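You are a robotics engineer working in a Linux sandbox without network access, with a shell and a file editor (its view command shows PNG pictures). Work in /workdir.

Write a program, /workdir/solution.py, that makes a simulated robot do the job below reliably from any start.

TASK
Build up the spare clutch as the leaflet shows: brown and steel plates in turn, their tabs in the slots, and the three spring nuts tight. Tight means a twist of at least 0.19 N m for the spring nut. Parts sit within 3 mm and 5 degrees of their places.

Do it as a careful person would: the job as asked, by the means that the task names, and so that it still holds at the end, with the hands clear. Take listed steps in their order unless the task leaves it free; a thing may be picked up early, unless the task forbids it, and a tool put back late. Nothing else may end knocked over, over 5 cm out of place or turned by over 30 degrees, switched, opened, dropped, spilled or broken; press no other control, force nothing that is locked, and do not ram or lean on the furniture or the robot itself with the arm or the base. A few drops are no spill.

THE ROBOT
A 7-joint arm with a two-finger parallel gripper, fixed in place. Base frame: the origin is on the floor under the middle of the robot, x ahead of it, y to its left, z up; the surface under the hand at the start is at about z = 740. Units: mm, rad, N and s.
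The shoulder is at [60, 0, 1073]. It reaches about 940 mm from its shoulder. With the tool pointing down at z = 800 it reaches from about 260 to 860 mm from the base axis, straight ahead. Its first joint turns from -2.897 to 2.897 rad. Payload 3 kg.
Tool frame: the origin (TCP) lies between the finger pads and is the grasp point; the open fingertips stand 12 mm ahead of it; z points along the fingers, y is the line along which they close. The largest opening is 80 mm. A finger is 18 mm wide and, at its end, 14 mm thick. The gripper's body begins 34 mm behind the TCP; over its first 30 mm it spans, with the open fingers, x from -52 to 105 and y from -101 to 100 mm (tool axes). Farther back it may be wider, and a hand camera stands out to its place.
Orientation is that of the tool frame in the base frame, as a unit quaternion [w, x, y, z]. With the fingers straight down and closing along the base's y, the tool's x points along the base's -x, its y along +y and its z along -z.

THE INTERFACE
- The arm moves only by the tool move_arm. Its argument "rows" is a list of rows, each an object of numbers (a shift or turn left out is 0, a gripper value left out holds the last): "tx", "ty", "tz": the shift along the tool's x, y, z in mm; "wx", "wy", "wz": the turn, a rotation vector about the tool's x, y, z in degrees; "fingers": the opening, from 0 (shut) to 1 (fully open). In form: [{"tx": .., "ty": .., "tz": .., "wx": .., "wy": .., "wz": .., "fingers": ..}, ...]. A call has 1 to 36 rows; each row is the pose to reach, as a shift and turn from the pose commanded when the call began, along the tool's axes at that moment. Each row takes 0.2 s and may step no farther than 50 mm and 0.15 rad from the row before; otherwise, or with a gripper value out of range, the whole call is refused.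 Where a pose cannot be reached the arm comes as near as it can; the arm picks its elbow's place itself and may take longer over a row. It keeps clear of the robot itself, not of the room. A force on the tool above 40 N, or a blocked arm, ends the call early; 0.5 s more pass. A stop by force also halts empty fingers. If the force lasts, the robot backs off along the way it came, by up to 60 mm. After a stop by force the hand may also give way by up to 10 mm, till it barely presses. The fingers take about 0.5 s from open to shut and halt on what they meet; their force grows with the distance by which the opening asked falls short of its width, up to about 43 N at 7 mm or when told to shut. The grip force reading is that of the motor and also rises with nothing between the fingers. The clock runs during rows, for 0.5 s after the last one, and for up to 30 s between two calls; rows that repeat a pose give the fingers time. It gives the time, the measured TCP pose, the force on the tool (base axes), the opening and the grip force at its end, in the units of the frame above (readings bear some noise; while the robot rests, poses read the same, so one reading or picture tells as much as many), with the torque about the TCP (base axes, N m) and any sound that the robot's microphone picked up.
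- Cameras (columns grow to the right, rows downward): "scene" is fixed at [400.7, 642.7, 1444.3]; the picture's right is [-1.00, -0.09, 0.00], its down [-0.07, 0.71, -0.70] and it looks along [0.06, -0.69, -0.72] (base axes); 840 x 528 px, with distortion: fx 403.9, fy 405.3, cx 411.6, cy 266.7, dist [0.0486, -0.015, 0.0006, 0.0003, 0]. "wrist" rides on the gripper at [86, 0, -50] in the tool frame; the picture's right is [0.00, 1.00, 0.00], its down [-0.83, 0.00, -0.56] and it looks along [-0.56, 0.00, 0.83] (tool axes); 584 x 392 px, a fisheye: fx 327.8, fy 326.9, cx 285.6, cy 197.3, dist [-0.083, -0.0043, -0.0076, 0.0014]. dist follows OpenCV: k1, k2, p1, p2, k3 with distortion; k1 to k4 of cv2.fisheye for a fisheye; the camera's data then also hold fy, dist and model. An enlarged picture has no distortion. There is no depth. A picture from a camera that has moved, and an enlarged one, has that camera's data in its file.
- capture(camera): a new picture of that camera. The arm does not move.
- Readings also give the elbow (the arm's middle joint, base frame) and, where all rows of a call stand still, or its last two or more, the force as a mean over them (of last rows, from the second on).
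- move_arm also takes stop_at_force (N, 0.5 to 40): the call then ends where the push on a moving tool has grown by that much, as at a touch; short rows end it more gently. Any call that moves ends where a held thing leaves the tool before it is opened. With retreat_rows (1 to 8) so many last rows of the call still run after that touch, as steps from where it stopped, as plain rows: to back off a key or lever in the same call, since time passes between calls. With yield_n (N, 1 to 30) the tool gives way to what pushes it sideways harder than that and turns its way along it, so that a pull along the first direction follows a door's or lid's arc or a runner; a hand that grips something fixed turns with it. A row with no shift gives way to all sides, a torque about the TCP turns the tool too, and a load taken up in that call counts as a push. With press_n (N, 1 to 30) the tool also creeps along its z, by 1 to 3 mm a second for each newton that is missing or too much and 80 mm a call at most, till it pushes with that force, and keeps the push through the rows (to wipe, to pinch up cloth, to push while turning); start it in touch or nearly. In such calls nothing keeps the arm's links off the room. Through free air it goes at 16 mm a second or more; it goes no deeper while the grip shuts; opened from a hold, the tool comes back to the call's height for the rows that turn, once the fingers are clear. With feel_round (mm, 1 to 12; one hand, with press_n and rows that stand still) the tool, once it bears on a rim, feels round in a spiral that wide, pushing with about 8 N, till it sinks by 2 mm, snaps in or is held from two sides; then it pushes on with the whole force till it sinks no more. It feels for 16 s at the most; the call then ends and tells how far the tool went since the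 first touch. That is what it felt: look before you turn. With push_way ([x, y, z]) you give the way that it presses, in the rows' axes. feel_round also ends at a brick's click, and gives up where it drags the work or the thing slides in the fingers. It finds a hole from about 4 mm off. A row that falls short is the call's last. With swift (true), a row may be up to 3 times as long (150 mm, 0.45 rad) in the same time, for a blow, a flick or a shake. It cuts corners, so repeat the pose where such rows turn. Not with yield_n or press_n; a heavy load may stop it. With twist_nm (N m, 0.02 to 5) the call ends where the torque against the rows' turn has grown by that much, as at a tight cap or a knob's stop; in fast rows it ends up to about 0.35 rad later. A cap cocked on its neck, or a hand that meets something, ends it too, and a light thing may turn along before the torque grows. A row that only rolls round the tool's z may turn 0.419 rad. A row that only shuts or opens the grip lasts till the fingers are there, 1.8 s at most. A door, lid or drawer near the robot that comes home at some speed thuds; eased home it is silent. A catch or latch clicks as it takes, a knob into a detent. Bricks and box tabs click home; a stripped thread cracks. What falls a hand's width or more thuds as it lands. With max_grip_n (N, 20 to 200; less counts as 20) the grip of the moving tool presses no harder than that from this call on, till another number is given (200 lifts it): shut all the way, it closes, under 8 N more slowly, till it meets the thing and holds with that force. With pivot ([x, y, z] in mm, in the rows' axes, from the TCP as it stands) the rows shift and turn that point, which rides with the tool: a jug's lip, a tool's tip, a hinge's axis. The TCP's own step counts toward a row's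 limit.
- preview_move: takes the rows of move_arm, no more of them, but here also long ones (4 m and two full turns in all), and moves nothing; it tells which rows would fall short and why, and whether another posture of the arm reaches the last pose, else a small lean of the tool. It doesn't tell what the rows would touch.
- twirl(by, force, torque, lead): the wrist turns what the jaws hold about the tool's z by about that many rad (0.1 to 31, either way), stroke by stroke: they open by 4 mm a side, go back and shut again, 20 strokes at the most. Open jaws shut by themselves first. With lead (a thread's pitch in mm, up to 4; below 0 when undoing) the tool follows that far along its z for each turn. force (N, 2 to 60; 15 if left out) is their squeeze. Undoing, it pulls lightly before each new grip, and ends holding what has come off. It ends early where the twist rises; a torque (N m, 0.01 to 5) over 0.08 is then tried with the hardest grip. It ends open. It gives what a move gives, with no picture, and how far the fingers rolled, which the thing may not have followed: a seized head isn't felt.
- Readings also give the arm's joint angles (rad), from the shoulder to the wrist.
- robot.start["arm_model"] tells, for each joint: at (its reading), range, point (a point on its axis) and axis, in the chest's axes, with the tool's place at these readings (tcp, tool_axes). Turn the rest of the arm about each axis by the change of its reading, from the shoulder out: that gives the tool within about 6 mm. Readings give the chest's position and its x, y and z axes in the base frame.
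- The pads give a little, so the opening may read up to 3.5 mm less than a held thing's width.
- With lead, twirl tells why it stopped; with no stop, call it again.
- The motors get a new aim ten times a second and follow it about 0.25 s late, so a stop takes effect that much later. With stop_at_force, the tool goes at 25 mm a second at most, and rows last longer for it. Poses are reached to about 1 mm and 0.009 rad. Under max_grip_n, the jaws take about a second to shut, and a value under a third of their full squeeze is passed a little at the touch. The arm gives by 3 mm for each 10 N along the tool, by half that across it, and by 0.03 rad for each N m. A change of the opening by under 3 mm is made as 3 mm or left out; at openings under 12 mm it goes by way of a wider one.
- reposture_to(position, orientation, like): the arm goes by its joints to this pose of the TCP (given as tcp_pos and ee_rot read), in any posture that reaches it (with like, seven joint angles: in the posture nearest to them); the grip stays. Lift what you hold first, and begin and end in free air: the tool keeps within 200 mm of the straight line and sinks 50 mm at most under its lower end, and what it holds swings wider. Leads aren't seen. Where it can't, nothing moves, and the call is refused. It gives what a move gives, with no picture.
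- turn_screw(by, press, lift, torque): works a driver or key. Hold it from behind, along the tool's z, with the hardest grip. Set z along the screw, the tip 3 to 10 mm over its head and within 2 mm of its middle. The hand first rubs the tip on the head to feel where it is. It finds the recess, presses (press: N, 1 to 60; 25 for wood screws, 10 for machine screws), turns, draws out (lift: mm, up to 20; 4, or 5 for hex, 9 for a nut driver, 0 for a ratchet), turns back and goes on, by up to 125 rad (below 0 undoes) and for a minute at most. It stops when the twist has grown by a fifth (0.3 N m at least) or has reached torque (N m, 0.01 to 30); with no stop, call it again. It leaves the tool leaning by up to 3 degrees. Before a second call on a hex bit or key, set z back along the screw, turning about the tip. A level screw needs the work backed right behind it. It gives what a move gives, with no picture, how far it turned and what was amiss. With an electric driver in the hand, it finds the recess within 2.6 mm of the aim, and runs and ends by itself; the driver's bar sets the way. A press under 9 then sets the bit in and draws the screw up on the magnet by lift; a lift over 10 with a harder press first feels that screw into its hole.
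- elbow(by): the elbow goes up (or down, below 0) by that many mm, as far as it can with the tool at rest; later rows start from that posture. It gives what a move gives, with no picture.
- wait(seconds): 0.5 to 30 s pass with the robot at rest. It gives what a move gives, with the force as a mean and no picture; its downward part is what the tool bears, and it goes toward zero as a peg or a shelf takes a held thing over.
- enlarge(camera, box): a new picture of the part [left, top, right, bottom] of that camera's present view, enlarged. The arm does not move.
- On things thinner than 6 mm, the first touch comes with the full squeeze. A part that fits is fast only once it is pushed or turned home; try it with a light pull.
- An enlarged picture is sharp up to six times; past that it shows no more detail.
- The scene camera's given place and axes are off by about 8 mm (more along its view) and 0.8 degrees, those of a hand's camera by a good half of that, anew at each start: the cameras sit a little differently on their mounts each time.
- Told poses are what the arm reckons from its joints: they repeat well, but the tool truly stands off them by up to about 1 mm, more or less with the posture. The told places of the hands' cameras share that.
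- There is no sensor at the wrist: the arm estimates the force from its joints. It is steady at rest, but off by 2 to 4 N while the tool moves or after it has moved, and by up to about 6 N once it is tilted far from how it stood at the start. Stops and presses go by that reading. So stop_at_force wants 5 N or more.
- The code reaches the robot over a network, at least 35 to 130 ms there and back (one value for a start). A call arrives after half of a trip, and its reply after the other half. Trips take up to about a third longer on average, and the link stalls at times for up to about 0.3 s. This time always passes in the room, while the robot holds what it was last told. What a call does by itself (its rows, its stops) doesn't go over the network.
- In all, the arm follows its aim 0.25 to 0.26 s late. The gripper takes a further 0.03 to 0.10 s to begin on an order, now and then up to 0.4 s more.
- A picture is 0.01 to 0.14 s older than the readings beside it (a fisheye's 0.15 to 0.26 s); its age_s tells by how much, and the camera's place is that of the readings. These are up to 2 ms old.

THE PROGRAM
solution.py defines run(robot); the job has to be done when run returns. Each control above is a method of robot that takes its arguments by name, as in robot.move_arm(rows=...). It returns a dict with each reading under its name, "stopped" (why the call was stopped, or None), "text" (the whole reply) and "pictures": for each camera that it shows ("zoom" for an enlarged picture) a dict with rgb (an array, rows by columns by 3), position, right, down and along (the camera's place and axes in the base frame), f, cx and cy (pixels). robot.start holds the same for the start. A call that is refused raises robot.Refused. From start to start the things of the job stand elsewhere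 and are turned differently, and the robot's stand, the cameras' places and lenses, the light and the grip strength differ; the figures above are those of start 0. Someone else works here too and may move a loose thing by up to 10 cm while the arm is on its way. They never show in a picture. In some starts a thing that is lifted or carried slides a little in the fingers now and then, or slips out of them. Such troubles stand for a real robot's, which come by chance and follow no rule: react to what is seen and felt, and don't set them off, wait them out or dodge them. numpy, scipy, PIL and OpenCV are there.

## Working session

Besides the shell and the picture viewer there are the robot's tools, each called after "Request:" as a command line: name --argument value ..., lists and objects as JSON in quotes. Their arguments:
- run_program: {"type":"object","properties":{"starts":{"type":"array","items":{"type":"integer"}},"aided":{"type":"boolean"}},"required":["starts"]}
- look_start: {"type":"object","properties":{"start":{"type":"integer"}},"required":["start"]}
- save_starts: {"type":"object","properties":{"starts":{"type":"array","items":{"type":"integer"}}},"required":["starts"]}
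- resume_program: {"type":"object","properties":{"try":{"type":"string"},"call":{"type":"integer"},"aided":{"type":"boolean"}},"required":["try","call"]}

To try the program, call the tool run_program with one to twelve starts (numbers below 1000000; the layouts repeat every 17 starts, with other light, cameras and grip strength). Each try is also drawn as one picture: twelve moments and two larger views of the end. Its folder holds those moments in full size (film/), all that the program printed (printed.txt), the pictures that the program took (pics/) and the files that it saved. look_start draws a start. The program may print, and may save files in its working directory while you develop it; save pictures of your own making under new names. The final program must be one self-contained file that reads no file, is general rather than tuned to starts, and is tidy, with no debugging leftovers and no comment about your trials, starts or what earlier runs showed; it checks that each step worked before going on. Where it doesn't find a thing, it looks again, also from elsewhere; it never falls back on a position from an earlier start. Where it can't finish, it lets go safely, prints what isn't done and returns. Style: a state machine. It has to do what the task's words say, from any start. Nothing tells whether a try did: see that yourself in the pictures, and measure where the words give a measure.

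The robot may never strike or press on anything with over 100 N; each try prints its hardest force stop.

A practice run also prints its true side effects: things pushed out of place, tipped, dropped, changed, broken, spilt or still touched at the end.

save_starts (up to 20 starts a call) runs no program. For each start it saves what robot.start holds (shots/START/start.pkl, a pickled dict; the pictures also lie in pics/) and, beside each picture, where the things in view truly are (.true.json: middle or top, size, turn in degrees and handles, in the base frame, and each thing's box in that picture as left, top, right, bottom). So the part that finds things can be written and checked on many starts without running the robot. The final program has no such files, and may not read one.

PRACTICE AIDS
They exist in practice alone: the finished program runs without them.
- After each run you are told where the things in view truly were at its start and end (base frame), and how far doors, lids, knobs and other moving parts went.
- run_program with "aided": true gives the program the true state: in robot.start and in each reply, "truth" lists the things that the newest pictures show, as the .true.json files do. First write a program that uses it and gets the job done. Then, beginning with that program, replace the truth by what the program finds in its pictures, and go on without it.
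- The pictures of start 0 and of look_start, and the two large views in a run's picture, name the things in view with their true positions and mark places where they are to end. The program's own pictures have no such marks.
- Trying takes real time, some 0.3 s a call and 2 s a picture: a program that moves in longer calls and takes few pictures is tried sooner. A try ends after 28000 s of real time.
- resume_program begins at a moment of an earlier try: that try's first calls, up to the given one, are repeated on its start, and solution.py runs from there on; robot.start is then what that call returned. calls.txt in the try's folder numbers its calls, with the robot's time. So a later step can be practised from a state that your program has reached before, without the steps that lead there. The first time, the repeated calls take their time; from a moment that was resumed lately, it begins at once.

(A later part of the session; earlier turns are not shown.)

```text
[107] pick_to_park step 11 call 540 t 1225 cpu 137
    #122 pregrasp nut v161 q 0.78 [396.7 290.8 747.6] tilt 106.0 yaw 169.8 err [ 0.3 -0.5 -0.9] tilt 106 yaw 130.0
   grip nut gap 15.4 of 17.0 slant 110 tilt 8 short 0.2
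[108] park step 11 call 546 t 1244 cpu 137
    #123 held nut v162 q 0.68 [398.7 292.1 776.2] tilt 109.6 yaw 161.0 err [ 1.5  1.4 -1.6] tilt 110 yaw 120.0
      moved in hand [-1.88 -0.    1.35] [ 0.  -0.1  0.2] gap 15.4
[109] inspect step 11 call 552 t 1256 cpu 138
    #124 inspect nut v164 q 0.63 [400.1 289.4 747.7] tilt 103.8 yaw -60.6 err [ 0.7  0.2 -0.6] tilt 106 yaw 130.0
[110] pick_to_park step 11 call 556 t 1263 cpu 143
    #125 pregrasp nut v165 q 0.78 [400.3 289.9 747.5] tilt 105.3 yaw -62.9 err [ 0.8  0.7 -0.9] tilt 106 yaw 130.0
   grip nut gap 15.0 of 17.0 slant 100 tilt 8 short -0.1
[111] park step 11 call 562 t 1282 cpu 143
    #126 held nut v166 q 0.75 [397.7 291.5 778.3] tilt 102.3 yaw -69.6 err [ 1.7  0.9 -0.9] tilt 102 yaw 125.0
      moved in hand [-0.46  0.04 -0.07] [0.  2.4 0.4] gap 15.0
[112] inspect step 11 call 568 t 1294 cpu 143
    #127 inspect nut v168 q 0.70 [396.1 295.4 747.9] tilt 105.5 yaw -62.4 err [ 0.6 -0.8 -0.6] tilt 106 yaw 131.0
[113] pick_to_park step 11 call 572 t 1300 cpu 148
    #128 pregrasp nut v169 q 0.78 [396.5 295.7 747.4] tilt 106.1 yaw -63.0 err [ 1.  -0.6 -1.1] tilt 106 yaw 131.0
   grip nut gap 14.7 of 17.0 slant 110 tilt 8 short 0.2
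[114] park step 11 call 578 t 1319 cpu 148
    #129 held nut v170 q 0.71 [399.  292.9 777.9] tilt 110.4 yaw -80.3 err [ 1.8  1.2 -1.9] tilt 110 yaw 123.0
      moved in hand [-1.74  0.03  0.75] [-0.1  0.5 -0.2] gap 14.7
[115] inspect step 11 call 584 t 1331 cpu 148
    #130 inspect nut v172 q 0.71 [396.4 289.7 748. ] tilt 105.7 yaw -67.5 err [ 0.2  0.1 -0.4] tilt 106 yaw 126.0
[116] pick_to_park step 11 call 588 t 1338 cpu 153
    #131 pregrasp nut v173 q 0.80 [396.8 290.1 747.6] tilt 106.0 yaw -68.0 err [ 0.6  0.6 -0.9] tilt 106 yaw 126.0
   grip nut gap 14.5 of 17.0 slant 110 tilt 8 short 0.6
[117] park step 11 call 594 t 1356 cpu 153
    #132 held nut v174 q 0.62 [399.7 293.8 780.1] tilt 123.8 yaw -93.6 err [-0.9  0.7  0.1] tilt 114 yaw 103.0
      moved in hand [-3.27  0.1  -1.81] [ 0.1 13.4  0.3] gap 14.5
[118] inspect step 11 call 600 t 1369 cpu 153
[119] give_up step 11 call 600 t 1369 cpu 153
Not done: 1 of 3 nuts are tight; still to be fitted: nut, nut.

start 27: the program ran to its end; ended at 1277 s after 588 calls; force stops 0; side effects: none; picture: runs/021_start27/film.png
truly, at the start (base frame, mm): clutch basket middle [539.0, 326.0, 785.0], turned -44.0 degrees; brown friction plate middle [257.0, 386.0, 758.0], turned -53.0 degrees; steel clutch plate middle [170.0, 503.0, 758.0], turned -53.0 degrees; brown friction plate middle [287.0, 590.0, 758.0], turned -53.0 degrees; steel clutch plate middle [374.0, 473.0, 758.0], turned -53.0 degrees; brown friction plate middle [830.0, 78.0, 758.0], turned -46.0 degrees; clutch pusher middle [579.0, 95.0, 756.0], turned -59.0 degrees; pressure plate middle [708.0, 190.0, 767.0], turned -159.0 degrees; red clutch spring middle [746.0, 14.0, 758.0], turned -157.0 degrees; red clutch spring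 middle [790.0, 4.0, 758.0], turned 109.0 degrees; red clutch spring middle [561.0, 16.0, 749.0], turned 154.0 degrees; spring nut middle [622.0, 83.0, 754.0], turned -60.0 degrees; spring nut middle [634.0, 267.0, 745.0], turned 9.0 degrees; spring nut middle [550.0, 75.0, 754.0], turned -128.0 degrees; clutch plate board middle [272.0, 488.0, 748.0], turned -53.0 degrees
truly, at the end (base frame, mm): clutch basket middle [537.0, 326.0, 785.0], turned -44.0 degrees; steel clutch plate middle [536.0, 326.0, 792.0], turned -104.0 degrees; brown friction plate middle [537.0, 326.0, 795.0], turned 76.0 degrees; pressure plate middle [536.0, 326.0, 806.0], turned -164.0 degrees; red clutch spring middle [543.0, 304.0, 809.0], turned -19.0 degrees; red clutch spring middle [551.0, 341.0, 809.0], turned 124.0 degrees; red clutch spring middle [515.0, 331.0, 809.0], turned 112.0 degrees; spring nut middle [552.0, 342.0, 823.0], turned -27.0 degrees; spring nut middle [515.0, 331.0, 823.0], turned -68.0 degrees; spring nut middle [543.0, 305.0, 823.0], turned -56.0 degrees; clutch leaflet middle [745.0, 449.0, 873.0], turned -45.0 degrees; clutch spring board middle [724.0, 81.0, 750.0], turned -46.0 degrees; clutch plate board middle [272.0, 488.0, 748.0], turned -53.0 degrees; yellow nut driver middle [663.0, -26.0, 764.0], turned -46.0 degrees
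.22, -0.09] yaw -59.3
      stroke True 9.3 [-1.9  0.8 -0.3] [551.9 341.9 838.9] [0.01, 0.07, -0.12] yaw -59.5
[101] screw step 13 call 536 t 1161 cpu 106
    #126 basket basket v151 q 0.82 [536.9 325.8 783.9] tilt 0.0 yaw 135.9 err [-0.1 -0.2 -0.1] tilt 0 yaw -44.0
    #127 nut nut v152 q 0.81 [552.2 341.9 820.9] tilt 0.2 yaw -179.2 err [ 0.2 -0.1 -0.8] tilt 0 yaw 91.0
      nut at [ 0.21 -0.26 36.94] yaw 0.8
      stroke True 9.6 [ 1.8  0.2 -0.1] [552.4 341.5 835.8] [0.01, 0.29, 0.18] yaw -59.3
      stroke True 9.6 [ 2.2  1.5 -0.6] [552.2 341.6 835.5] [-0.04, 0.06, -0.14] yaw -59.2
      stroke True 9.6 [ 0.7  1.4 -0.4] [552.4 341.4 835.3] [-0.14, 0.07, -0.05] yaw -59.1
      stroke True 9.6 [ 1.3  0.9 -0.5] [552.5 341.3 835.8] [-0.05, 0.21, -0.16] yaw -59.2
[103] screw step 13 call 557 t 1214 cpu 107
    #128 basket basket v153 q 0.80 [537.1 326.  784.1] tilt 0.0 yaw 136.0 err [0.1 0.  0.1] tilt 0 yaw -44.0
    #129 nut nut v154 q 0.81 [552.4 342.2 818.5] tilt 0.2 yaw -178.5 err [ 0.4  0.2 -0.2] tilt 0 yaw -149.0
      nut at [ 0.2  -0.26 34.31] yaw 1.5
      tighten True 9.6 [ 0.6  0.6 -0.1] [0.24, 0.11, 0.11] 24.1 yaw 103.4
      tighten True 9.6 [ 2.   1.4 -1.4] [0.03, 0.35, 0.01] 24.6 yaw 85.5
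      tighten True 9.6 [1.1 0.3 0.3] [-0.04, 0.34, -0.03] 23.9 yaw 67.6
      tighten True 9.6 [ 0.9  1.  -1.4] [0.01, 0.21, 0.04] 24.2 yaw 49.7
      tighten True 9.6 [ 5.5  2.7 -0.5] [-0.23, 0.27, 0.13] 24.6 yaw 31.5
      tighten True 9.6 [4.7 1.4 0.1] [-0.04, 0.16, 0.1] 24.0 yaw 13.6
      tighten True 9.6 [ 4.4 -1.  -0.3] [0.06, 0.31, 0.22] 23.7 yaw -4.7
      tighten True 9.6 [ 4.  -1.4 -0.5] [0.05, 0.0, -0.04] 24.2 yaw -22.6
[105] screw step 13 call 573 t 1246 cpu 108
    #130 basket basket v155 q 0.82 [537.  325.6 784. ] tilt 0.0 yaw 136.0 err [-0.  -0.4  0. ] tilt 0 yaw -44.0
    #131 nut nut v156 q 0.83 [552.3 341.8 817.9] tilt 0.2 yaw 157.9 err [ 0.3 -0.2 -0.7] tilt 0 yaw 68.0
      nut at [ 0.24 -0.29 33.89] yaw -22.1
      tighten True 9.6 [ 0.5  1.5 -1.1] [-0.07, 0.08, -0.06] 24.2 yaw 140.2
      tighten True 9.6 [ 2.1  1.7 -1.1] [-0.11, 0.18, 0.02] 24.1 yaw 121.8
      tighten True 9.6 [1.8 1.3 0. ] [-0.2, 0.31, -0.02] 24.0 yaw 103.6
      tighten True 9.6 [ 1.5  1.1 -0.8] [-0.1, 0.35, -0.04] 24.1 yaw 85.7
      tighten True 9.6 [ 1.3  2.7 -0.2] [-0.05, 0.15, 0.0] 23.9 yaw 68.0
      tighten True 10.1 [ 0.2  1.1 -0.6] [0.02, 0.06, 0.11] 24.1 yaw 50.1
[107] finish step 13 call 587 t 1274 cpu 109
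The clutch is built and its three nuts are tight.

start 28: the program ran to its end; ended at 1559 s after 705 calls; force stops 0; side effects: none; picture: runs/021_start28/film.png
truly, at the start (base frame, mm): clutch basket middle [583.0, -44.0, 785.0], turned -99.0 degrees; brown friction plate middle [528.0, 161.0, 758.0], turned -77.0 degrees; steel clutch plate middle [494.0, 303.0, 758.0], turned -77.0 degrees; brown friction plate middle [636.0, 337.0, 758.0], turned -77.0 degrees; steel clutch plate middle [670.0, 195.0, 758.0], turned -77.0 degrees; brown friction plate middle [689.0, -393.0, 758.0], turned -90.0 degrees; clutch pusher middle [598.0, -453.0, 756.0], turned -125.0 degrees; pressure plate middle [759.0, -348.0, 764.0], turned -80.0 degrees; red clutch spring middle [443.0, -322.0, 747.0], turned -90.0 degrees; red clutch spring middle [538.0, -348.0, 758.0], turned 113.0 degrees; red clutch spring middle [668.0, -248.0, 758.0], turned 163.0 degrees; spring nut middle [547.0, -416.0, 754.0], turned -89.0 degrees; spring nut middle [559.0, -293.0, 754.0], turned -153.0 degrees; spring nut middle [774.0, -460.0, 745.0], turned 160.0 degrees; clutch plate board middle [582.0, 249.0, 748.0], turned -77.0 degrees
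truly, at the end (base frame, mm): clutch basket middle [582.0, -44.0, 785.0], turned -99.0 degrees; brown friction plate middle [582.0, -44.0, 785.0], turned -159.0 degrees; steel clutch plate middle [582.0, -45.0, 792.0], turned 141.0 degrees; brown friction plate middle [582.0, -44.0, 795.0], turned -159.0 degrees; brown friction plate middle [582.0, -45.0, 790.0], turned 21.0 degrees; pressure plate middle [582.0, -44.0, 806.0], turned -99.0 degrees; red clutch spring middle [603.0, -48.0, 809.0], turned 13.0 degrees; red clutch spring middle [568.0, -61.0, 809.0], turned 177.0 degrees; red clutch spring middle [574.0, -24.0, 809.0], turned -169.0 degrees; spring nut middle [568.0, -61.0, 823.0], turned -51.0 degrees; spring nut middle [574.0, -24.0, 823.0], turned -166.0 degrees; spring nut middle [604.0, -48.0, 823.0], turned -178.0 degrees; clutch leaflet middle [906.0, 0.0, 873.0], turned -90.0 degrees; clutch spring board middle [615.0, -318.0, 750.0], turned -90.0 degrees; clutch plate board middle [582.0, 249.0, 748.0], turned -77.0 degrees; yellow nut driver middle [497.0, -353.0, 764.0], turned -90.0 degrees
yaw -94.2
      stroke True 9.3 [0.1 0.8 0.6] [604.1 -47.3 839. ] [-0.15, 0.09, -0.06] yaw -94.1
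[133] screw step 13 call 653 t 1439 cpu 114
    #147 basket basket v189 q 0.78 [582.4 -44.2 784.1] tilt 0.1 yaw 81.0 err [ 0.4 -0.2  0.1] tilt 0 yaw -99.0
    #148 nut nut v190 q 0.70 [604.3 -47.4 821.2] tilt 0.3 yaw 86.7 err [ 0.3  0.5 -0.4] tilt 0 yaw -63.0
      nut at [ 0.2  -0.1  37.13] yaw 26.7
      stroke True 9.5 [-0.8  0.8  0.8] [604.3 -47.9 836.2] [-0.19, 0.03, 0.01] yaw -93.4
      stroke True 9.5 [-1.9 -0.1 -0.7] [604.2 -47.9 835.9] [-0.06, -0.08, 0.01] yaw -93.4
      stroke True 9.5 [-1.2 -0.5 -0.6] [604.1 -47.6 836.3] [-0.14, 0.06, -0.15] yaw -93.4
      stroke True 9.3 [-2.8  1.5  0.8] [604.1 -47.4 836.1] [-0.31, -0.15, -0.04] yaw -93.3
[135] screw step 13 call 674 t 1495 cpu 115
    #149 basket basket v191 q 0.79 [582.5 -44.4 784.1] tilt 0.0 yaw 81.1 err [ 0.5 -0.4  0.1] tilt 0 yaw -99.0
    #150 nut nut v192 q 0.65 [604.6 -47.5 818.1] tilt 0.1 yaw 86.9 err [ 0.6  0.5 -0.5] tilt 0 yaw 57.0
      nut at [ 0.41 -0.28 34.01] yaw 26.9
      tighten True 9.5 [-0.2  0.9  2. ] [-0.15, 0.01, -0.04] 24.1 yaw 69.1
      tighten True 9.5 [-2.5  0.2 -0.3] [-0.04, -0.17, 0.08] 23.6 yaw 51.1
      tighten True 9.5 [-0.9  0.4 -1.2] [-0.21, 0.05, 0.1] 24.1 yaw 33.1
      tighten True 9.5 [-0.7 -0.5 -1. ] [-0.09, 0.12, 0.1] 24.2 yaw 14.9
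      tighten True 9.5 [-0.7  2.5  0. ] [-0.25, 0.12, -0.05] 24.0 yaw -3.2
      tighten True 9.5 [-0.5  0.9  0. ] [-0.2, 0.13, 0.0] 24.0 yaw -21.0
      tighten True 9.5 [-1.9  0.8 -0.1] [-0.16, -0.04, 0.02] 24.0 yaw -39.2
      tighten True 9.5 [-1.1  1.9  0.4] [-0.32, 0.06, 0.07] 23.6 yaw -57.0
[137] screw step 13 call 690 t 1527 cpu 115
    #151 basket basket v193 q 0.79 [582.4 -44.4 784.3] tilt 0.0 yaw 80.9 err [ 0.4 -0.4  0.3] tilt 0 yaw -99.0
    #152 nut nut v194 q 0.76 [604.2 -47.6 818.4] tilt 0.2 yaw 123.5 err [ 0.2  0.3 -0.3] tilt 0 yaw -87.0
      nut at [ 0.22 -0.07 34.01] yaw 3.5
      tighten True 9.5 [-1.2  1.6 -0.9] [-0.26, 0.01, 0.02] 24.3 yaw 105.4
      tighten True 9.5 [-3.8  1.1  1.1] [-0.28, -0.33, 0.03] 24.2 yaw 87.5
      tighten True 9.5 [-0.8 -0.4 -0.1] [-0.06, -0.01, 0.05] 24.2 yaw 69.4
      tighten True 9.5 [-4.3  1.8  0.6] [-0.31, -0.38, 0.16] 24.3 yaw 51.4
      tighten True 9.7 [-1.9  0.3  1.8] [-0.05, -0.2, 0.17] 23.9 yaw 33.6
      tighten True 10.4 [-2.9 -0.1 -0.7] [0.0, -0.26, 0.05] 24.4 yaw 15.7
[139] finish step 13 call 704 t 1556 cpu 116
The clutch is built and its three nuts are tight.

start 30: the program ran to its end; ended at 1175 s after 520 calls; force stops 0; side effects: none; picture: runs/021_start30/film.png
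truly, at the start (base frame, mm): clutch basket middle [501.0, 566.0, 785.0], turned -28.0 degrees; brown friction plate middle [215.0, 555.0, 758.0], turned -45.0 degrees; steel clutch plate middle [112.0, 659.0, 758.0], turned -45.0 degrees; brown friction plate middle [216.0, 761.0, 758.0], turned -45.0 degrees; steel clutch plate middle [319.0, 657.0, 758.0], turned -45.0 degrees; brown friction plate middle [743.0, 323.0, 758.0], turned -41.0 degrees; clutch pusher middle [803.0, 356.0, 756.0], turned 34.0 degrees; pressure plate middle [613.0, 410.0, 767.0], turned -130.0 degrees; red clutch spring middle [673.0, 277.0, 758.0], turned 38.0 degrees; red clutch spring middle [643.0, 535.0, 747.0], turned 142.0 degrees; red clutch spring middle [699.0, 439.0, 758.0], turned 103.0 degrees; spring nut middle [661.0, 200.0, 754.0], turned -159.0 degrees; spring nut middle [755.0, 433.0, 747.0], turned -163.0 degrees; spring nut middle [717.0, 209.0, 754.0], turned 11.0 degrees; clutch plate board middle [215.0, 658.0, 748.0], turned -45.0 degrees
truly, at the end (base frame, mm): clutch basket middle [501.0, 566.0, 785.0], turned -28.0 degrees; brown friction plate middle [502.0, 567.0, 785.0], turned -88.0 degrees; brown friction plate middle [501.0, 566.0, 795.0], turned -148.0 degrees; brown friction plate middle [501.0, 566.0, 790.0], turned 92.0 degrees; pressure plate middle [501.0, 567.0, 806.0], turned -148.0 degrees; red clutch spring middle [512.0, 586.0, 809.0], turned 55.0 degrees; red clutch spring middle [479.0, 566.0, 809.0], turned 68.0 degrees; red clutch spring middle [512.0, 548.0, 809.0], turned -157.0 degrees; spring nut middle [661.0, 200.0, 754.0], turned -159.0 degrees; spring nut middle [397.0, 416.0, 747.0], turned 146.0 degrees; spring nut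 middle [717.0, 209.0, 754.0], turned 11.0 degrees; clutch spring board middle [637.0, 316.0, 750.0], turned -41.0 degrees; yellow nut driver middle [585.0, 205.0, 764.0], turned -41.0 degrees; clutch plate board middle [215.0, 658.0, 748.0], turned -45.0 degrees; clutch leaflet middle [612.0, 759.0, 873.0], turned -46.0 degrees
ect nut v145 q 0.72 [391.5 409.4 748.5] tilt 105.3 yaw -73.6 err [-0.1  0.3  0.1] tilt 106 yaw 145.0
[93] pick_to_park step 10 call 458 t 1035 cpu 157
    #112 pregrasp nut v146 q 0.76 [391.8 409.3 747.7] tilt 106.0 yaw -74.6 err [ 0.2  0.2 -0.8] tilt 106 yaw 145.0
   grip nut gap 15.0 of 17.0 slant 110 tilt 9 short 0.4
[94] park step 10 call 464 t 1053 cpu 157
    #113 held nut v147 q 0.69 [394.2 412.6 778. ] tilt 110.6 yaw -91.2 err [ 1.4  1.5 -0.9] tilt 110 yaw 148.0
      moved in hand [-1.92 -0.01  0.93] [-0.   0.8 -0.1] gap 15.0
[95] inspect step 10 call 470 t 1064 cpu 157
    #114 inspect nut v149 q 0.69 [396.8 409.3 747.5] tilt 104.0 yaw -64.8 err [-0.3  0.6 -0.7] tilt 106 yaw 151.0
[96] pick_to_park step 10 call 474 t 1071 cpu 162
    #115 pregrasp nut v150 q 0.78 [397.1 409.5 747.5] tilt 105.5 yaw -67.7 err [-0.   0.8 -1. ] tilt 106 yaw 151.0
   grip nut gap 14.7 of 17.0 slant 100 tilt 8 short 0.3
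[97] park step 10 call 480 t 1089 cpu 162
    #116 held nut v151 q 0.71 [392.9 411.4 778.4] tilt 103.1 yaw -77.6 err [ 0.2  0.5 -0.8] tilt 103 yaw 147.0
      moved in hand [-0.6   0.07 -0.03] [ 0.   2.8 -0.7] gap 14.7
[98] inspect step 10 call 486 t 1100 cpu 162
    #117 inspect nut v153 q 0.71 [392.5 410.9 748.1] tilt 104.9 yaw -69.8 err [-0.4 -0.1 -0.2] tilt 106 yaw 148.0
[99] pick_to_park step 10 call 490 t 1106 cpu 167
    #118 pregrasp nut v154 q 0.78 [392.8 410.9 747.6] tilt 105.9 yaw -71.4 err [-0.1 -0.1 -0.8] tilt 106 yaw 148.0
   grip nut gap 15.0 of 17.0 slant 110 tilt 9 short -0.1
[100] park step 10 call 496 t 1124 cpu 167
    #119 held nut v155 q 0.71 [394.  412.5 777.5] tilt 111.4 yaw -91.6 err [ 1.1  1.4 -2.4] tilt 111 yaw 151.0
      moved in hand [-2.17 -0.08  0.78] [-0.1  1.3 -0.3] gap 15.0
[101] inspect step 10 call 502 t 1136 cpu 167
    #120 inspect nut v157 q 0.71 [392.1 409.5 748.1] tilt 104.9 yaw -69.9 err [ 0.3  0.6 -0.3] tilt 106 yaw 148.0
[102] pick_to_park step 10 call 506 t 1142 cpu 173
    #121 pregrasp nut v158 q 0.78 [392.1 409.8 747.7] tilt 105.9 yaw -71.5 err [ 0.3  0.9 -0.8] tilt 106 yaw 148.0
   grip nut gap 14.7 of 17.0 slant 110 tilt 9 short 0.1
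[103] park step 10 call 512 t 1161 cpu 173
    #122 held nut v159 q 0.81 [393.1 410.6 778.4] tilt 111.7 yaw -93.9 err [ 0.3  0.4 -0.6] tilt 111 yaw 148.0
      moved in hand [-0.73 -0.06  0.27] [0.1 1.8 0.3] gap 14.7
[104] inspect step 10 call 518 t 1172 cpu 173
[105] give_up step 10 call 518 t 1172 cpu 173
Not done: 0 of 3 nuts are tight; still to be fitted: nut, nut, nut.

start 31: the program ran to its end; ended at 1165 s after 537 calls; force stops 0; side effects: none; picture: runs/021_start31/film.png
truly, at the start (base frame, mm): clutch basket middle [594.0, -96.0, 785.0], turned -96.0 degrees; brown friction plate middle [429.0, 103.0, 758.0], turned -83.0 degrees; steel clutch plate middle [411.0, 248.0, 758.0], turned -83.0 degrees; brown friction plate middle [556.0, 266.0, 758.0], turned -83.0 degrees; steel clutch plate middle [574.0, 121.0, 758.0], turned -83.0 degrees; brown friction plate middle [595.0, -453.0, 758.0], turned -94.0 degrees; clutch pusher middle [471.0, -482.0, 756.0], turned -117.0 degrees; pressure plate middle [607.0, -307.0, 767.0], turned -94.0 degrees; red clutch spring middle [531.0, -266.0, 758.0], turned -99.0 degrees; red clutch spring middle [449.0, -411.0, 758.0], turned -148.0 degrees; red clutch spring middle [520.0, -233.0, 758.0], turned -1.0 degrees; spring nut middle [455.0, -306.0, 754.0], turned -93.0 degrees; spring nut middle [318.0, -212.0, 745.0], turned -29.0 degrees; spring nut middle [452.0, -447.0, 754.0], turned 3.0 degrees; yellow nut driver middle [406.0, -399.0, 764.0], turned -94.0 degrees; clutch spring board middle [526.0, -373.0, 750.0], turned -94.0 degrees
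truly, at the end (base frame, mm): clutch basket middle [593.0, -96.0, 785.0], turned -96.0 degrees; brown friction plate middle [593.0, -95.0, 785.0], turned -156.0 degrees; brown friction plate middle [593.0, -96.0, 795.0], turned -157.0 degrees; brown friction plate middle [594.0, -96.0, 790.0], turned 24.0 degrees; pressure plate middle [593.0, -96.0, 806.0], turned -96.0 degrees; red clutch spring middle [580.0, -114.0, 809.0], turned -16.0 degrees; red clutch spring middle [615.0, -99.0, 809.0], turned -118.0 degrees; red clutch spring middle [584.0, -76.0, 809.0], turned 16.0 degrees; spring nut middle [585.0, -76.0, 823.0], turned -74.0 degrees; spring nut middle [580.0, -114.0, 823.0], turned 9.0 degrees; spring nut middle [615.0, -98.0, 823.0], turned 54.0 degrees; clutch leaflet middle [819.0, -106.0, 873.0], turned -91.0 degrees; clutch spring board middle [526.0, -373.0, 750.0], turned -94.0 degrees; clutch plate board middle [492.0, 184.0, 748.0], turned -83.0 degrees; yellow nut driver middle [406.0, -399.0, 764.0], turned -94.0 degrees
 -0.25] yaw -96.6
      stroke True 9.2 [-0.7 -0.4 -0.6] [616.1 -97.9 838.9] [0.08, 0.02, -0.14] yaw -96.2
[87] screw step 13 call 485 t 1050 cpu 80
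    #112 basket basket v136 q 0.79 [594.5 -95.8 784.2] tilt 0.0 yaw 83.5 err [1.5 0.2 0.2] tilt 0 yaw -96.0
    #113 nut nut v137 q 0.68 [616.4 -98.1 821.3] tilt 0.2 yaw 143.4 err [ 1.4 -0.1 -0.4] tilt 0 yaw 174.0
      nut at [ 0.27 -0.07 37.08] yaw 23.4
      stroke True 9.5 [ 1.6  0.3 -0.2] [616.1 -97.9 836. ] [0.04, 0.0, 0.03] yaw -97.1
      stroke True 9.5 [ 1.2  1.  -2.3] [616.  -98.5 836.4] [-0.11, 0.22, -0.05] yaw -96.6
      stroke True 9.5 [ 1.1 -0.8  0.4] [615.8 -98.3 835.8] [-0.06, 0.14, -0.13] yaw -96.7
      stroke True 9.2 [-0.7  0.  -2.1] [616.  -98.5 836. ] [-0.05, 0.15, -0.22] yaw -96.6
[89] screw step 13 call 506 t 1100 cpu 81
    #114 basket basket v138 q 0.78 [594.4 -96.1 784.3] tilt 0.0 yaw 83.5 err [ 1.4 -0.1  0.3] tilt 0 yaw -96.0
    #115 nut nut v139 q 0.66 [616.6 -98.3 818.4] tilt 0.2 yaw 83.9 err [ 1.6 -0.3 -0.3] tilt 0 yaw -66.0
      nut at [ 0.4  -0.31 34.13] yaw 23.9
      tighten True 9.5 [ 0.6  1.9 -0.6] [-0.27, 0.14, -0.19] 26.6 yaw 65.9
      tighten True 9.5 [-1.3  0.4 -0.8] [0.06, -0.06, -0.1] 26.4 yaw 47.9
      tighten True 9.5 [-1.1  0.4 -1.8] [-0.05, -0.07, -0.07] 27.3 yaw 30.0
      tighten True 9.5 [-0.9  2.  -1.2] [-0.3, 0.09, 0.07] 26.8 yaw 11.8
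      tighten True 9.5 [-0.4  2.  -0.9] [-0.17, -0.05, 0.02] 26.9 yaw -6.2
      tighten True 9.5 [-0.4  0.6 -1.5] [-0.1, 0.08, -0.02] 27.4 yaw -24.1
      tighten True 9.5 [-1.1  1.  -0.2] [-0.09, -0.1, 0.05] 27.5 yaw -42.1
      tighten True 9.5 [-0.6 -0.9 -1.6] [0.15, 0.02, -0.07] 26.6 yaw -60.1
[91] screw step 13 call 522 t 1133 cpu 82
    #116 basket basket v140 q 0.79 [594.  -96.1 784.2] tilt 0.0 yaw 83.4 err [ 1.  -0.1  0.2] tilt 0 yaw -96.0
    #117 nut nut v141 q 0.79 [616.  -98.4 818.1] tilt 0.2 yaw 120.3 err [ 1.  -0.4 -0.5] tilt 0 yaw 150.0
      nut at [ 0.25 -0.11 33.98] yaw 0.3
      tighten True 9.5 [ 0.8  0.8 -2. ] [-0.02, 0.07, -0.03] 27.3 yaw 102.3
      tighten True 9.5 [ 1.3 -0.7 -1.3] [0.05, 0.16, -0.11] 26.9 yaw 84.4
      tighten True 9.5 [ 1.2 -1.  -0.8] [-0.01, 0.16, -0.01] 27.0 yaw 66.4
      tighten True 9.5 [ 2.6  0.8 -1.5] [-0.14, 0.25, -0.17] 26.9 yaw 48.3
      tighten True 9.5 [ 1.  -2.1 -0.5] [0.2, 0.04, -0.11] 27.2 yaw 30.6
      tighten True 10.0 [ 0.9 -0.9  0.4] [0.04, 0.12, 0.06] 27.0 yaw 12.7
[93] finish step 13 call 536 t 1162 cpu 82
The clutch is built and its three nuts are tight.

start 32: the program ran to its end; ended at 1226 s after 524 calls; force stops 0; side effects: none; picture: runs/021_start32/film.png
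truly, at the start (base frame, mm): clutch basket middle [534.0, 481.0, 785.0], turned -42.0 degrees; brown friction plate middle [252.0, 513.0, 758.0], turned -49.0 degrees; steel clutch plate middle [156.0, 624.0, 758.0], turned -49.0 degrees; brown friction plate middle [267.0, 719.0, 758.0], turned -49.0 degrees; steel clutch plate middle [362.0, 608.0, 758.0], turned -49.0 degrees; brown friction plate middle [809.0, 230.0, 758.0], turned -51.0 degrees; clutch pusher middle [814.0, 292.0, 756.0], turned -136.0 degrees; pressure plate middle [717.0, 345.0, 767.0], turned -51.0 degrees; red clutch spring middle [630.0, 302.0, 758.0], turned -51.0 degrees; red clutch spring middle [540.0, 260.0, 758.0], turned 72.0 degrees; red clutch spring middle [858.0, 318.0, 747.0], turned 131.0 degrees; spring nut middle [678.0, 273.0, 754.0], turned -37.0 degrees; spring nut middle [651.0, 409.0, 747.0], turned 82.0 degrees; spring nut middle [597.0, 264.0, 754.0], turned 17.0 degrees; clutch plate board middle [259.0, 616.0, 748.0], turned -49.0 degrees
truly, at the end (base frame, mm): clutch basket middle [534.0, 481.0, 785.0], turned -42.0 degrees; brown friction plate middle [534.0, 481.0, 785.0], turned -101.0 degrees; brown friction plate middle [534.0, 481.0, 790.0], turned -102.0 degrees; brown friction plate middle [533.0, 481.0, 795.0], turned 78.0 degrees; pressure plate middle [534.0, 481.0, 806.0], turned -42.0 degrees; red clutch spring middle [513.0, 486.0, 809.0], turned 162.0 degrees; red clutch spring middle [541.0, 460.0, 809.0], turned 129.0 degrees; red clutch spring middle [549.0, 498.0, 809.0], turned -107.0 degrees; spring nut middle [678.0, 273.0, 754.0], turned -37.0 degrees; spring nut middle [447.0, 343.0, 747.0], turned -18.0 degrees; spring nut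 middle [597.0, 264.0, 754.0], turned 17.0 degrees; yellow nut driver middle [633.0, 141.0, 764.0], turned -51.0 degrees; clutch spring board middle [703.0, 242.0, 750.0], turned -51.0 degrees; clutch plate board middle [259.0, 616.0, 748.0], turned -49.0 degrees; clutch leaflet middle [702.0, 668.0, 873.0], turned -48.0 degrees
44 q 0.72 [439.2 336.9 748.1] tilt 103.7 yaw -111.9 err [ 0.1  0.3 -0.2] tilt 104 yaw -19.0
[94] pick_to_park step 10 call 462 t 1085 cpu 184
    #109 pregrasp nut v145 q 0.78 [439.3 337.3 747.7] tilt 104.0 yaw -111.9 err [ 0.2  0.7 -0.6] tilt 104 yaw -19.0
   grip nut gap 15.2 of 17.0 slant 100 tilt 8 short -0.0
[95] park step 10 call 468 t 1102 cpu 184
    #110 held nut v146 q 0.74 [442.6 340.2 778.3] tilt 100.5 yaw -137.0 err [ 0.5  0.7 -0.7] tilt 100 yaw -29.0
      moved in hand [-0.84  0.02 -0.19] [0.  0.8 0.1] gap 15.2
[96] inspect step 10 call 474 t 1114 cpu 184
    #111 inspect nut v148 q 0.70 [442.7 339.1 748. ] tilt 104.4 yaw -108.5 err [-0.4  0.5 -0.4] tilt 104 yaw -19.0
[97] pick_to_park step 10 call 478 t 1120 cpu 189
    #112 pregrasp nut v149 q 0.77 [442.9 339.2 747.6] tilt 104.3 yaw -109.0 err [-0.2  0.6 -0.7] tilt 104 yaw -19.0
   grip nut gap 15.2 of 17.0 slant 100 tilt 8 short -0.2
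[98] park step 10 call 484 t 1139 cpu 189
    #113 held nut v150 q 0.72 [442.8 339.7 777.8] tilt 101.6 yaw -86.1 err [ 0.8  1.2 -1.2] tilt 100 yaw -28.0
      moved in hand [-0.99  0.02  0.05] [-0.1  0.8  0. ] gap 15.2
[99] inspect step 10 call 490 t 1150 cpu 189
    #114 inspect nut v152 q 0.71 [442.3 339.5 748.3] tilt 103.5 yaw -110.0 err [-0.8 -0.   0.1] tilt 104 yaw -19.0
[100] pick_to_park step 10 call 494 t 1157 cpu 195
    #115 pregrasp nut v153 q 0.76 [442.6 339.6 747.8] tilt 104.0 yaw -110.4 err [-0.5  0.1 -0.5] tilt 104 yaw -19.0
   grip nut gap 15.2 of 17.0 slant 100 tilt 8 short 0.5
[101] park step 10 call 500 t 1175 cpu 195
    #116 held nut v154 q 0.70 [442.5 339.9 777.9] tilt 99.2 yaw -134.2 err [ 0.4  0.5 -0.9] tilt 98 yaw -29.0
      moved in hand [-0.41 -0.01  0.3 ] [ 0.  -1.  -0.9] gap 15.2
[102] inspect step 10 call 506 t 1187 cpu 195
    #117 inspect nut v156 q 0.72 [442.5 338.2 747.8] tilt 104.5 yaw -105.3 err [ 0.1 -0.1 -0.6] tilt 104 yaw -14.0
[103] pick_to_park step 10 call 510 t 1194 cpu 200
    #118 pregrasp nut v157 q 0.77 [442.8 338.6 747.5] tilt 104.5 yaw -105.8 err [ 0.4  0.4 -0.8] tilt 104 yaw -14.0
   grip nut gap 14.8 of 17.0 slant 100 tilt 8 short 0.1
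[104] park step 10 call 516 t 1212 cpu 200
    #119 held nut v158 q 0.70 [442.9 339.7 778.1] tilt 100.4 yaw -82.1 err [ 0.9  1.2 -0.9] tilt 100 yaw -26.0
      moved in hand [-0.57 -0.12  0.18] [-0.1  0.5  0.4] gap 14.8
[105] inspect step 10 call 522 t 1223 cpu 200
[106] give_up step 10 call 522 t 1223 cpu 200
Not done: 0 of 3 nuts are tight; still to be fitted: nut, nut, nut.

start 33: the program ran to its end; ended at 548 s after 242 calls; force stops 0; side effects: none; picture: runs/021_start33/film.png
truly, at the start (base frame, mm): clutch basket middle [608.0, 388.0, 785.0], turned -52.0 degrees; brown friction plate middle [375.0, 456.0, 758.0], turned -41.0 degrees; steel clutch plate middle [266.0, 552.0, 758.0], turned -41.0 degrees; brown friction plate middle [362.0, 662.0, 758.0], turned -41.0 degrees; steel clutch plate middle [472.0, 565.0, 758.0], turned -41.0 degrees; brown friction plate middle [875.0, 171.0, 758.0], turned -47.0 degrees; clutch pusher middle [816.0, 112.0, 756.0], turned 109.0 degrees; pressure plate middle [838.0, 278.0, 765.0], turned 44.0 degrees; red clutch spring middle [852.0, 78.0, 758.0], turned -139.0 degrees; red clutch spring middle [763.0, 144.0, 758.0], turned -70.0 degrees; red clutch spring middle [766.0, 368.0, 758.0], turned 82.0 degrees; spring nut middle [711.0, 213.0, 754.0], turned 178.0 degrees; spring nut middle [763.0, 196.0, 754.0], turned 60.0 degrees; spring nut middle [663.0, 267.0, 754.0], turned -127.0 degrees; yellow nut driver middle [708.0, 67.0, 764.0], turned -47.0 degrees; clutch spring board middle [769.0, 174.0, 750.0], turned -47.0 degrees
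truly, at the end (base frame, mm): clutch basket middle [608.0, 388.0, 785.0], turned -52.0 degrees; brown friction plate middle [609.0, 389.0, 785.0], turned -113.0 degrees; steel clutch plate middle [609.0, 388.0, 792.0], turned -113.0 degrees; brown friction plate middle [608.0, 388.0, 795.0], turned -112.0 degrees; steel clutch plate middle [608.0, 388.0, 788.0], turned -112.0 degrees; brown friction plate middle [608.0, 388.0, 790.0], turned 68.0 degrees; clutch pusher middle [608.0, 388.0, 792.0], turned 116.0 degrees; pressure plate middle [376.0, 456.0, 767.0], turned -27.0 degrees; red clutch spring middle [852.0, 78.0, 758.0], turned -139.0 degrees; red clutch spring middle [763.0, 144.0, 758.0], turned -70.0 degrees; red clutch spring middle [766.0, 368.0, 758.0], turned 82.0 degrees; spring nut middle [711.0, 213.0, 754.0], turned 178.0 degrees; spring nut middle [663.0, 267.0, 754.0], turned -127.0 degrees; clutch plate board middle [369.0, 559.0, 748.0], turned -41.0 degrees; clutch leaflet middle [740.0, 619.0, 873.0], turned -48.0 degrees
spect pressure plate v64 q 0.54 [837.  279.7 755.8] tilt 7.6 yaw 104.1 err [-0.1  0.7  0.6] tilt 7 yaw 44.0
[35] pick_to_fit step 6 call 170 t 382 cpu 64
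    #45 pregrasp pressure plate v65 q 0.77 [837.1 279.6 754.9] tilt 7.7 yaw 103.8 err [ 0.   0.6 -0.3] tilt 7 yaw 44.0
Setback: the fingers met something on their way to the pressure plate.
[36] recover step 6 call 174 t 402 cpu 64
[37] search step 6 call 176 t 406 cpu 64
   stock [('nut driver', [705.0, 69.0, 765.0], 0), ('spring', [765.0, 368.0, 756.0], 4), ('spring', [763.0, 144.0, 758.0], 2), ('spring', [851.0, 78.0, 758.0], 5), ('nut', [663.0, 267.0, 747.0], 1), ('nut', [711.0, 213.0, 749.0], 2), ('nut', [763.0, 197.0, 748.0], 1), ('pressure plate', [837.0, 279.0, 755.0], 7)]
[38] search step 6 call 187 t 440 cpu 66
[40] inspect step 6 call 187 t 440 cpu 66
    #46 inspect pressure plate v71 q 0.58 [837.2 279.5 755.7] tilt 7.6 yaw 104.1 err [-0.9  0.5  0.5] tilt 7 yaw 44.0
[41] pick_to_fit step 6 call 191 t 454 cpu 76
    #47 pregrasp pressure plate v72 q 0.77 [837.3 279.5 755.1] tilt 7.7 yaw 103.9 err [-0.8  0.5 -0.1] tilt 7 yaw 44.0
   grip pressure plate gap 21.8 of 23.0 slant 30 tilt 22 short 2.4
[42] fit step 6 call 197 t 477 cpu 77
      to seat: off 258.04 askew 96.79 drop 0.0 entry 35.5
    #48 held pressure plate v73 q 0.76 [608.2 387.4 834.5] tilt 0.9 yaw 9.9 err [ 0.2  0.4 -0.6] tilt 1 yaw -50.0
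      moved in hand [ 0.06 -0.4   1.46] [ 1.3  0.8 -1.5] gap 21.7
    #49 basket basket v73 q 0.47 [608.3 389.  783.8] tilt 0.0 yaw 128.0 err [ 0.3  1.  -0.2] tilt 0 yaw -52.0
Setback: the basket is not where it was.
[43] recover step 6 call 199 t 483 cpu 77
Setback: the basket is not to be seen.
[44] recover step 6 call 204 t 492 cpu 78
Setback: the basket is not to be seen.
[45] recover step 6 call 209 t 498 cpu 78
Setback: the basket is not to be seen.
[46] recover step 6 call 214 t 505 cpu 78
Setback: the basket is not to be seen.
[47] recover step 6 call 219 t 512 cpu 78
Setback: the basket is not to be seen.
[48] recover step 6 call 224 t 518 cpu 79
Setback: the basket is not to be seen.
[49] recover step 6 call 229 t 525 cpu 79
Setback: the basket is not to be seen.
[50] give_up step 6 call 234 t 531 cpu 79
Not done: 0 of 3 nuts are tight; still to be fitted: pressure plate, spring, spring, spring, nut, nut, nut.
    #50 held pressure plate v81 q 0.73 [374.4 457.  786.1] tilt 0.3 yaw 32.0 err [-0.6 -0.  -1. ] tilt 0 yaw -28.0
      moved in hand [ 0.36 -0.01  0.74] [ 2.4  0.4 -3.9] gap 21.8

start 18: the program ran to its end; ended at 867 s after 323 calls; force stops 0; side effects: cl pusher on the floor; picture: runs/021_start18/film.png
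truly, at the start (base frame, mm): clutch basket middle [494.0, 490.0, 785.0], turned -47.0 degrees; brown friction plate middle [180.0, 499.0, 758.0], turned -49.0 degrees; steel clutch plate middle [85.0, 609.0, 758.0], turned -49.0 degrees; brown friction plate middle [195.0, 705.0, 758.0], turned -49.0 degrees; steel clutch plate middle [291.0, 594.0, 758.0], turned -49.0 degrees; brown friction plate middle [751.0, 204.0, 758.0], turned -52.0 degrees; clutch pusher middle [796.0, 298.0, 748.0], turned -71.0 degrees; pressure plate middle [659.0, 275.0, 767.0], turned 107.0 degrees; red clutch spring middle [685.0, 149.0, 758.0], turned 46.0 degrees; red clutch spring middle [584.0, 354.0, 758.0], turned 173.0 degrees; red clutch spring middle [610.0, 160.0, 758.0], turned -5.0 degrees; spring nut middle [470.0, 224.0, 754.0], turned 79.0 degrees; spring nut middle [706.0, 116.0, 754.0], turned 141.0 degrees; spring nut middle [468.0, 310.0, 745.0], turned -97.0 degrees; yellow nut driver middle [574.0, 116.0, 764.0], turned -52.0 degrees; clutch spring board middle [646.0, 217.0, 750.0], turned -52.0 degrees
truly, at the end (base frame, mm): clutch basket middle [494.0, 490.0, 785.0], turned -47.0 degrees; brown friction plate middle [180.0, 499.0, 758.0], turned -49.0 degrees; steel clutch plate middle [85.0, 609.0, 758.0], turned -49.0 degrees; brown friction plate middle [195.0, 705.0, 758.0], turned -49.0 degrees; steel clutch plate middle [291.0, 594.0, 758.0], turned -49.0 degrees; brown friction plate middle [751.0, 204.0, 758.0], turned -52.0 degrees; pressure plate middle [659.0, 275.0, 767.0], turned 107.0 degrees; red clutch spring middle [685.0, 149.0, 758.0], turned 46.0 degrees; red clutch spring middle [584.0, 354.0, 758.0], turned 173.0 degrees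; red clutch spring middle [610.0, 160.0, 758.0], turned -5.0 degrees; spring nut middle [470.0, 224.0, 754.0], turned 79.0 degrees; spring nut middle [705.0, 116.0, 754.0], turned 141.0 degrees; spring nut middle [468.0, 310.0, 745.0], turned -97.0 degrees; clutch plate board middle [188.0, 602.0, 748.0], turned -49.0 degrees
', [659.0, 276.0, 756.0], 11), ('brown plate', [181.0, 499.0, 756.0], 0), ('brown plate', [196.0, 705.0, 756.0], 0), ('brown plate', [751.0, 204.0, 757.0], 0), ('steel plate', [291.0, 594.0, 756.0], 1), ('steel plate', [85.0, 609.0, 756.0], 1), ('spring', [584.0, 354.0, 758.0], 2), ('spring', [610.0, 161.0, 758.0], 2), ('spring', [685.0, 149.0, 757.0], 2), ('nut', [705.0, 116.0, 749.0], 2), ('nut', [467.0, 310.0, 741.0], 3), ('nut', [469.0, 224.0, 750.0], 2)]
[50] search step 0 call 290 t 799 cpu 180
   stock [('nut driver', [573.0, 118.0, 758.0], 0), ('pressure plate', [659.0, 276.0, 756.0], 11), ('brown plate', [181.0, 499.0, 756.0], 0), ('brown plate', [196.0, 705.0, 756.0], 0), ('brown plate', [751.0, 204.0, 757.0], 0), ('steel plate', [291.0, 594.0, 756.0], 1), ('steel plate', [85.0, 609.0, 756.0], 1), ('spring', [584.0, 354.0, 758.0], 2), ('spring', [610.0, 161.0, 758.0], 2), ('spring', [685.0, 149.0, 757.0], 2), ('nut', [705.0, 116.0, 749.0], 2), ('nut', [467.0, 310.0, 741.0], 3), ('nut', [469.0, 224.0, 750.0], 2)]
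[51] search step 0 call 302 t 820 cpu 181
   stock [('nut driver', [573.0, 118.0, 758.0], 0), ('pressure plate', [659.0, 276.0, 756.0], 11), ('brown plate', [181.0, 499.0, 756.0], 0), ('brown plate', [196.0, 705.0, 756.0], 0), ('brown plate', [751.0, 204.0, 757.0], 0), ('steel plate', [291.0, 594.0, 756.0], 1), ('steel plate', [85.0, 609.0, 756.0], 1), ('spring', [584.0, 354.0, 758.0], 2), ('spring', [610.0, 161.0, 758.0], 2), ('spring', [685.0, 149.0, 757.0], 2), ('nut', [705.0, 116.0, 749.0], 2), ('nut', [467.0, 310.0, 741.0], 3), ('nut', [469.0, 224.0, 750.0], 2)]
[52] search step 0 call 314 t 844 cpu 182
   stock [('nut driver', [573.0, 118.0, 758.0], 0), ('pressure plate', [659.0, 276.0, 756.0], 11), ('brown plate', [181.0, 499.0, 756.0], 0), ('brown plate', [196.0, 705.0, 756.0], 0), ('brown plate', [751.0, 204.0, 757.0], 0), ('steel plate', [291.0, 594.0, 756.0], 1), ('steel plate', [85.0, 609.0, 756.0], 1), ('spring', [584.0, 354.0, 758.0], 2), ('spring', [610.0, 161.0, 758.0], 2), ('spring', [685.0, 149.0, 757.0], 2), ('nut', [705.0, 116.0, 749.0], 2), ('nut', [467.0, 310.0, 741.0], 3), ('nut', [469.0, 224.0, 750.0], 2)]
[53] search step 0 call 321 t 863 cpu 182
[55] widen_search step 0 call 321 t 863 cpu 182
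[56] give_up step 0 call 321 t 863 cpu 182
Not done: 0 of 3 nuts are tight; still to be fitted: pusher, brown plate, steel plate, brown plate, steel plate, brown plate, pressure plate, spring, spring, spring, nut, nut, nut.

start 22: the program ran to its end; ended at 1450 s after 663 calls; force stops 0; side effects: none; picture: runs/021_start22/film.png
truly, at the start (base frame, mm): clutch basket middle [407.0, 476.0, 785.0], turned -34.0 degrees; brown friction plate middle [188.0, 564.0, 758.0], turned -45.0 degrees; steel clutch plate middle [85.0, 667.0, 758.0], turned -45.0 degrees; brown friction plate middle [188.0, 770.0, 758.0], turned -45.0 degrees; steel clutch plate middle [292.0, 667.0, 758.0], turned -45.0 degrees; brown friction plate middle [695.0, 281.0, 758.0], turned -45.0 degrees; clutch pusher middle [672.0, 437.0, 748.0], turned 126.0 degrees; pressure plate middle [558.0, 323.0, 768.0], turned -99.0 degrees; red clutch spring middle [422.0, 305.0, 758.0], turned -35.0 degrees; red clutch spring middle [752.0, 217.0, 749.0], turned 163.0 degrees; red clutch spring middle [631.0, 216.0, 758.0], turned 74.0 degrees; spring nut middle [373.0, 284.0, 749.0], turned -173.0 degrees; spring nut middle [408.0, 257.0, 754.0], turned 78.0 degrees; spring nut middle [552.0, 220.0, 754.0], turned 126.0 degrees; clutch plate board middle [188.0, 667.0, 748.0], turned -45.0 degrees
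truly, at the end (base frame, mm): clutch basket middle [407.0, 475.0, 785.0], turned -34.0 degrees; brown friction plate middle [408.0, 475.0, 795.0], turned -154.0 degrees; pressure plate middle [408.0, 475.0, 806.0], turned -33.0 degrees; red clutch spring middle [385.0, 477.0, 809.0], turned -100.0 degrees; red clutch spring middle [419.0, 493.0, 809.0], turned -44.0 degrees; spring nut middle [385.0, 477.0, 823.0], turned 121.0 degrees; spring nut middle [417.0, 455.0, 823.0], turned 119.0 degrees; spring nut middle [419.0, 493.0, 823.0], turned 161.0 degrees; clutch leaflet middle [645.0, 645.0, 873.0], turned -43.0 degrees; clutch spring board middle [589.0, 281.0, 750.0], turned -45.0 degrees; clutch plate board middle [188.0, 667.0, 748.0], turned -45.0 degrees; yellow nut driver middle [530.0, 173.0, 764.0], turned -45.0 degrees

      check off 0.30 askew 0.47 [-0.13  0.03  0.26]
[121] screw step 13 call 590 t 1278 cpu 118
    #125 basket basket v173 q 0.75 [406.9 475.7 784.2] tilt 0.1 yaw 146.7 err [-0.1  0.7  0.2] tilt 0 yaw -34.0
    #126 nut nut v174 q 0.73 [419.  494.2 824.1] tilt 0.2 yaw -168.7 err [-0.   0.2  0.5] tilt 0 yaw 161.0
      nut at [ 0.04 -0.01 39.95] yaw 11.3
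      stroke True 9.4 [-1.7  1.3 -0.3] [418.8 494.2 839. ] [-0.05, 0.07, -0.02] yaw -49.0
      stroke True 9.4 [ 1.5 -1.1 -1.2] [418.6 494.1 838.4] [0.24, 0.09, -0.05] yaw -48.7
      stroke True 9.4 [-1.2 -0.6 -1.3] [418.7 494.1 838.6] [0.11, 0.15, -0.07] yaw -48.9
      stroke True 9.3 [ 1.2  0.  -0.3] [418.8 494.4 838.5] [0.12, 0.15, 0.01] yaw -48.7
[123] screw step 13 call 611 t 1328 cpu 118
    #127 basket basket v175 q 0.76 [407.1 475.6 784.1] tilt 0.0 yaw 146.7 err [0.1 0.6 0.1] tilt 0 yaw -34.0
    #128 nut nut v176 q 0.73 [419.1 493.6 821.9] tilt 0.3 yaw -168.0 err [ 0.2 -0.4  0.2] tilt 0 yaw -78.0
      nut at [-0.17  0.26 37.8 ] yaw 12.0
      stroke True 9.4 [-1.   1.7  0.9] [418.9 494.1 836.5] [0.11, 0.31, -0.13] yaw -48.3
      stroke True 9.4 [-1.2  0.2 -0.1] [418.5 494.3 837.1] [0.19, 0.1, -0.04] yaw -48.2
      stroke True 9.3 [-3.2  1.4  1.7] [419.  493.9 836.9] [0.1, -0.17, -0.03] yaw -48.3
      stroke True 9.3 [ 1.6 -0.6 -1.1] [419.  493.7 836.9] [0.04, 0.18, -0.03] yaw -48.2
[125] screw step 13 call 632 t 1380 cpu 119
    #129 basket basket v177 q 0.75 [407.1 475.4 784.2] tilt 0.0 yaw 146.7 err [0.1 0.4 0.2] tilt 0 yaw -34.0
    #130 nut nut v178 q 0.71 [419.1 493.8 819. ] tilt 0.2 yaw -167.5 err [ 0.2 -0.2  0.3] tilt 0 yaw 42.0
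      nut at [ 0.04  0.   34.79] yaw 12.5
      stroke True 9.6 [ 2.2 -1.   0.1] [418.9 493.6 834. ] [0.02, 0.25, 0.14] yaw -47.4
      stroke True 9.3 [ 1.8 -2.2  2.2] [419.1 493.3 835.3] [0.15, 0.1, -0.13] yaw -47.6
      stroke True 9.3 [ 1.3 -0.3  2.5] [418.8 494.  835.3] [0.18, 0.21, -0.02] yaw -47.8
      stroke False 10.2 [ 2.3 -0.6  0.3] [418.3 493.7 834.6] [0.01, 0.42, 0.13] yaw 180.0
[127] screw step 13 call 653 t 1431 cpu 120
    #131 basket basket v179 q 0.76 [406.9 475.2 784.3] tilt 0.1 yaw 146.5 err [-0.1  0.2  0.3] tilt 0 yaw -34.0
    #132 nut nut v180 q 0.67 [419.1 493.6 818.3] tilt 0.2 yaw -168.5 err [0.1 0.5 0.6] tilt 0 yaw 162.0
      nut at [-0.08 -0.09 33.93] yaw 11.5
      tighten True 10.6 [ 1.3 -0.4  0.6] [0.15, 0.11, -0.02] 24.5 yaw 113.6
[129] finish step 13 call 662 t 1447 cpu 120
The clutch is built and its three nuts are tight.
```

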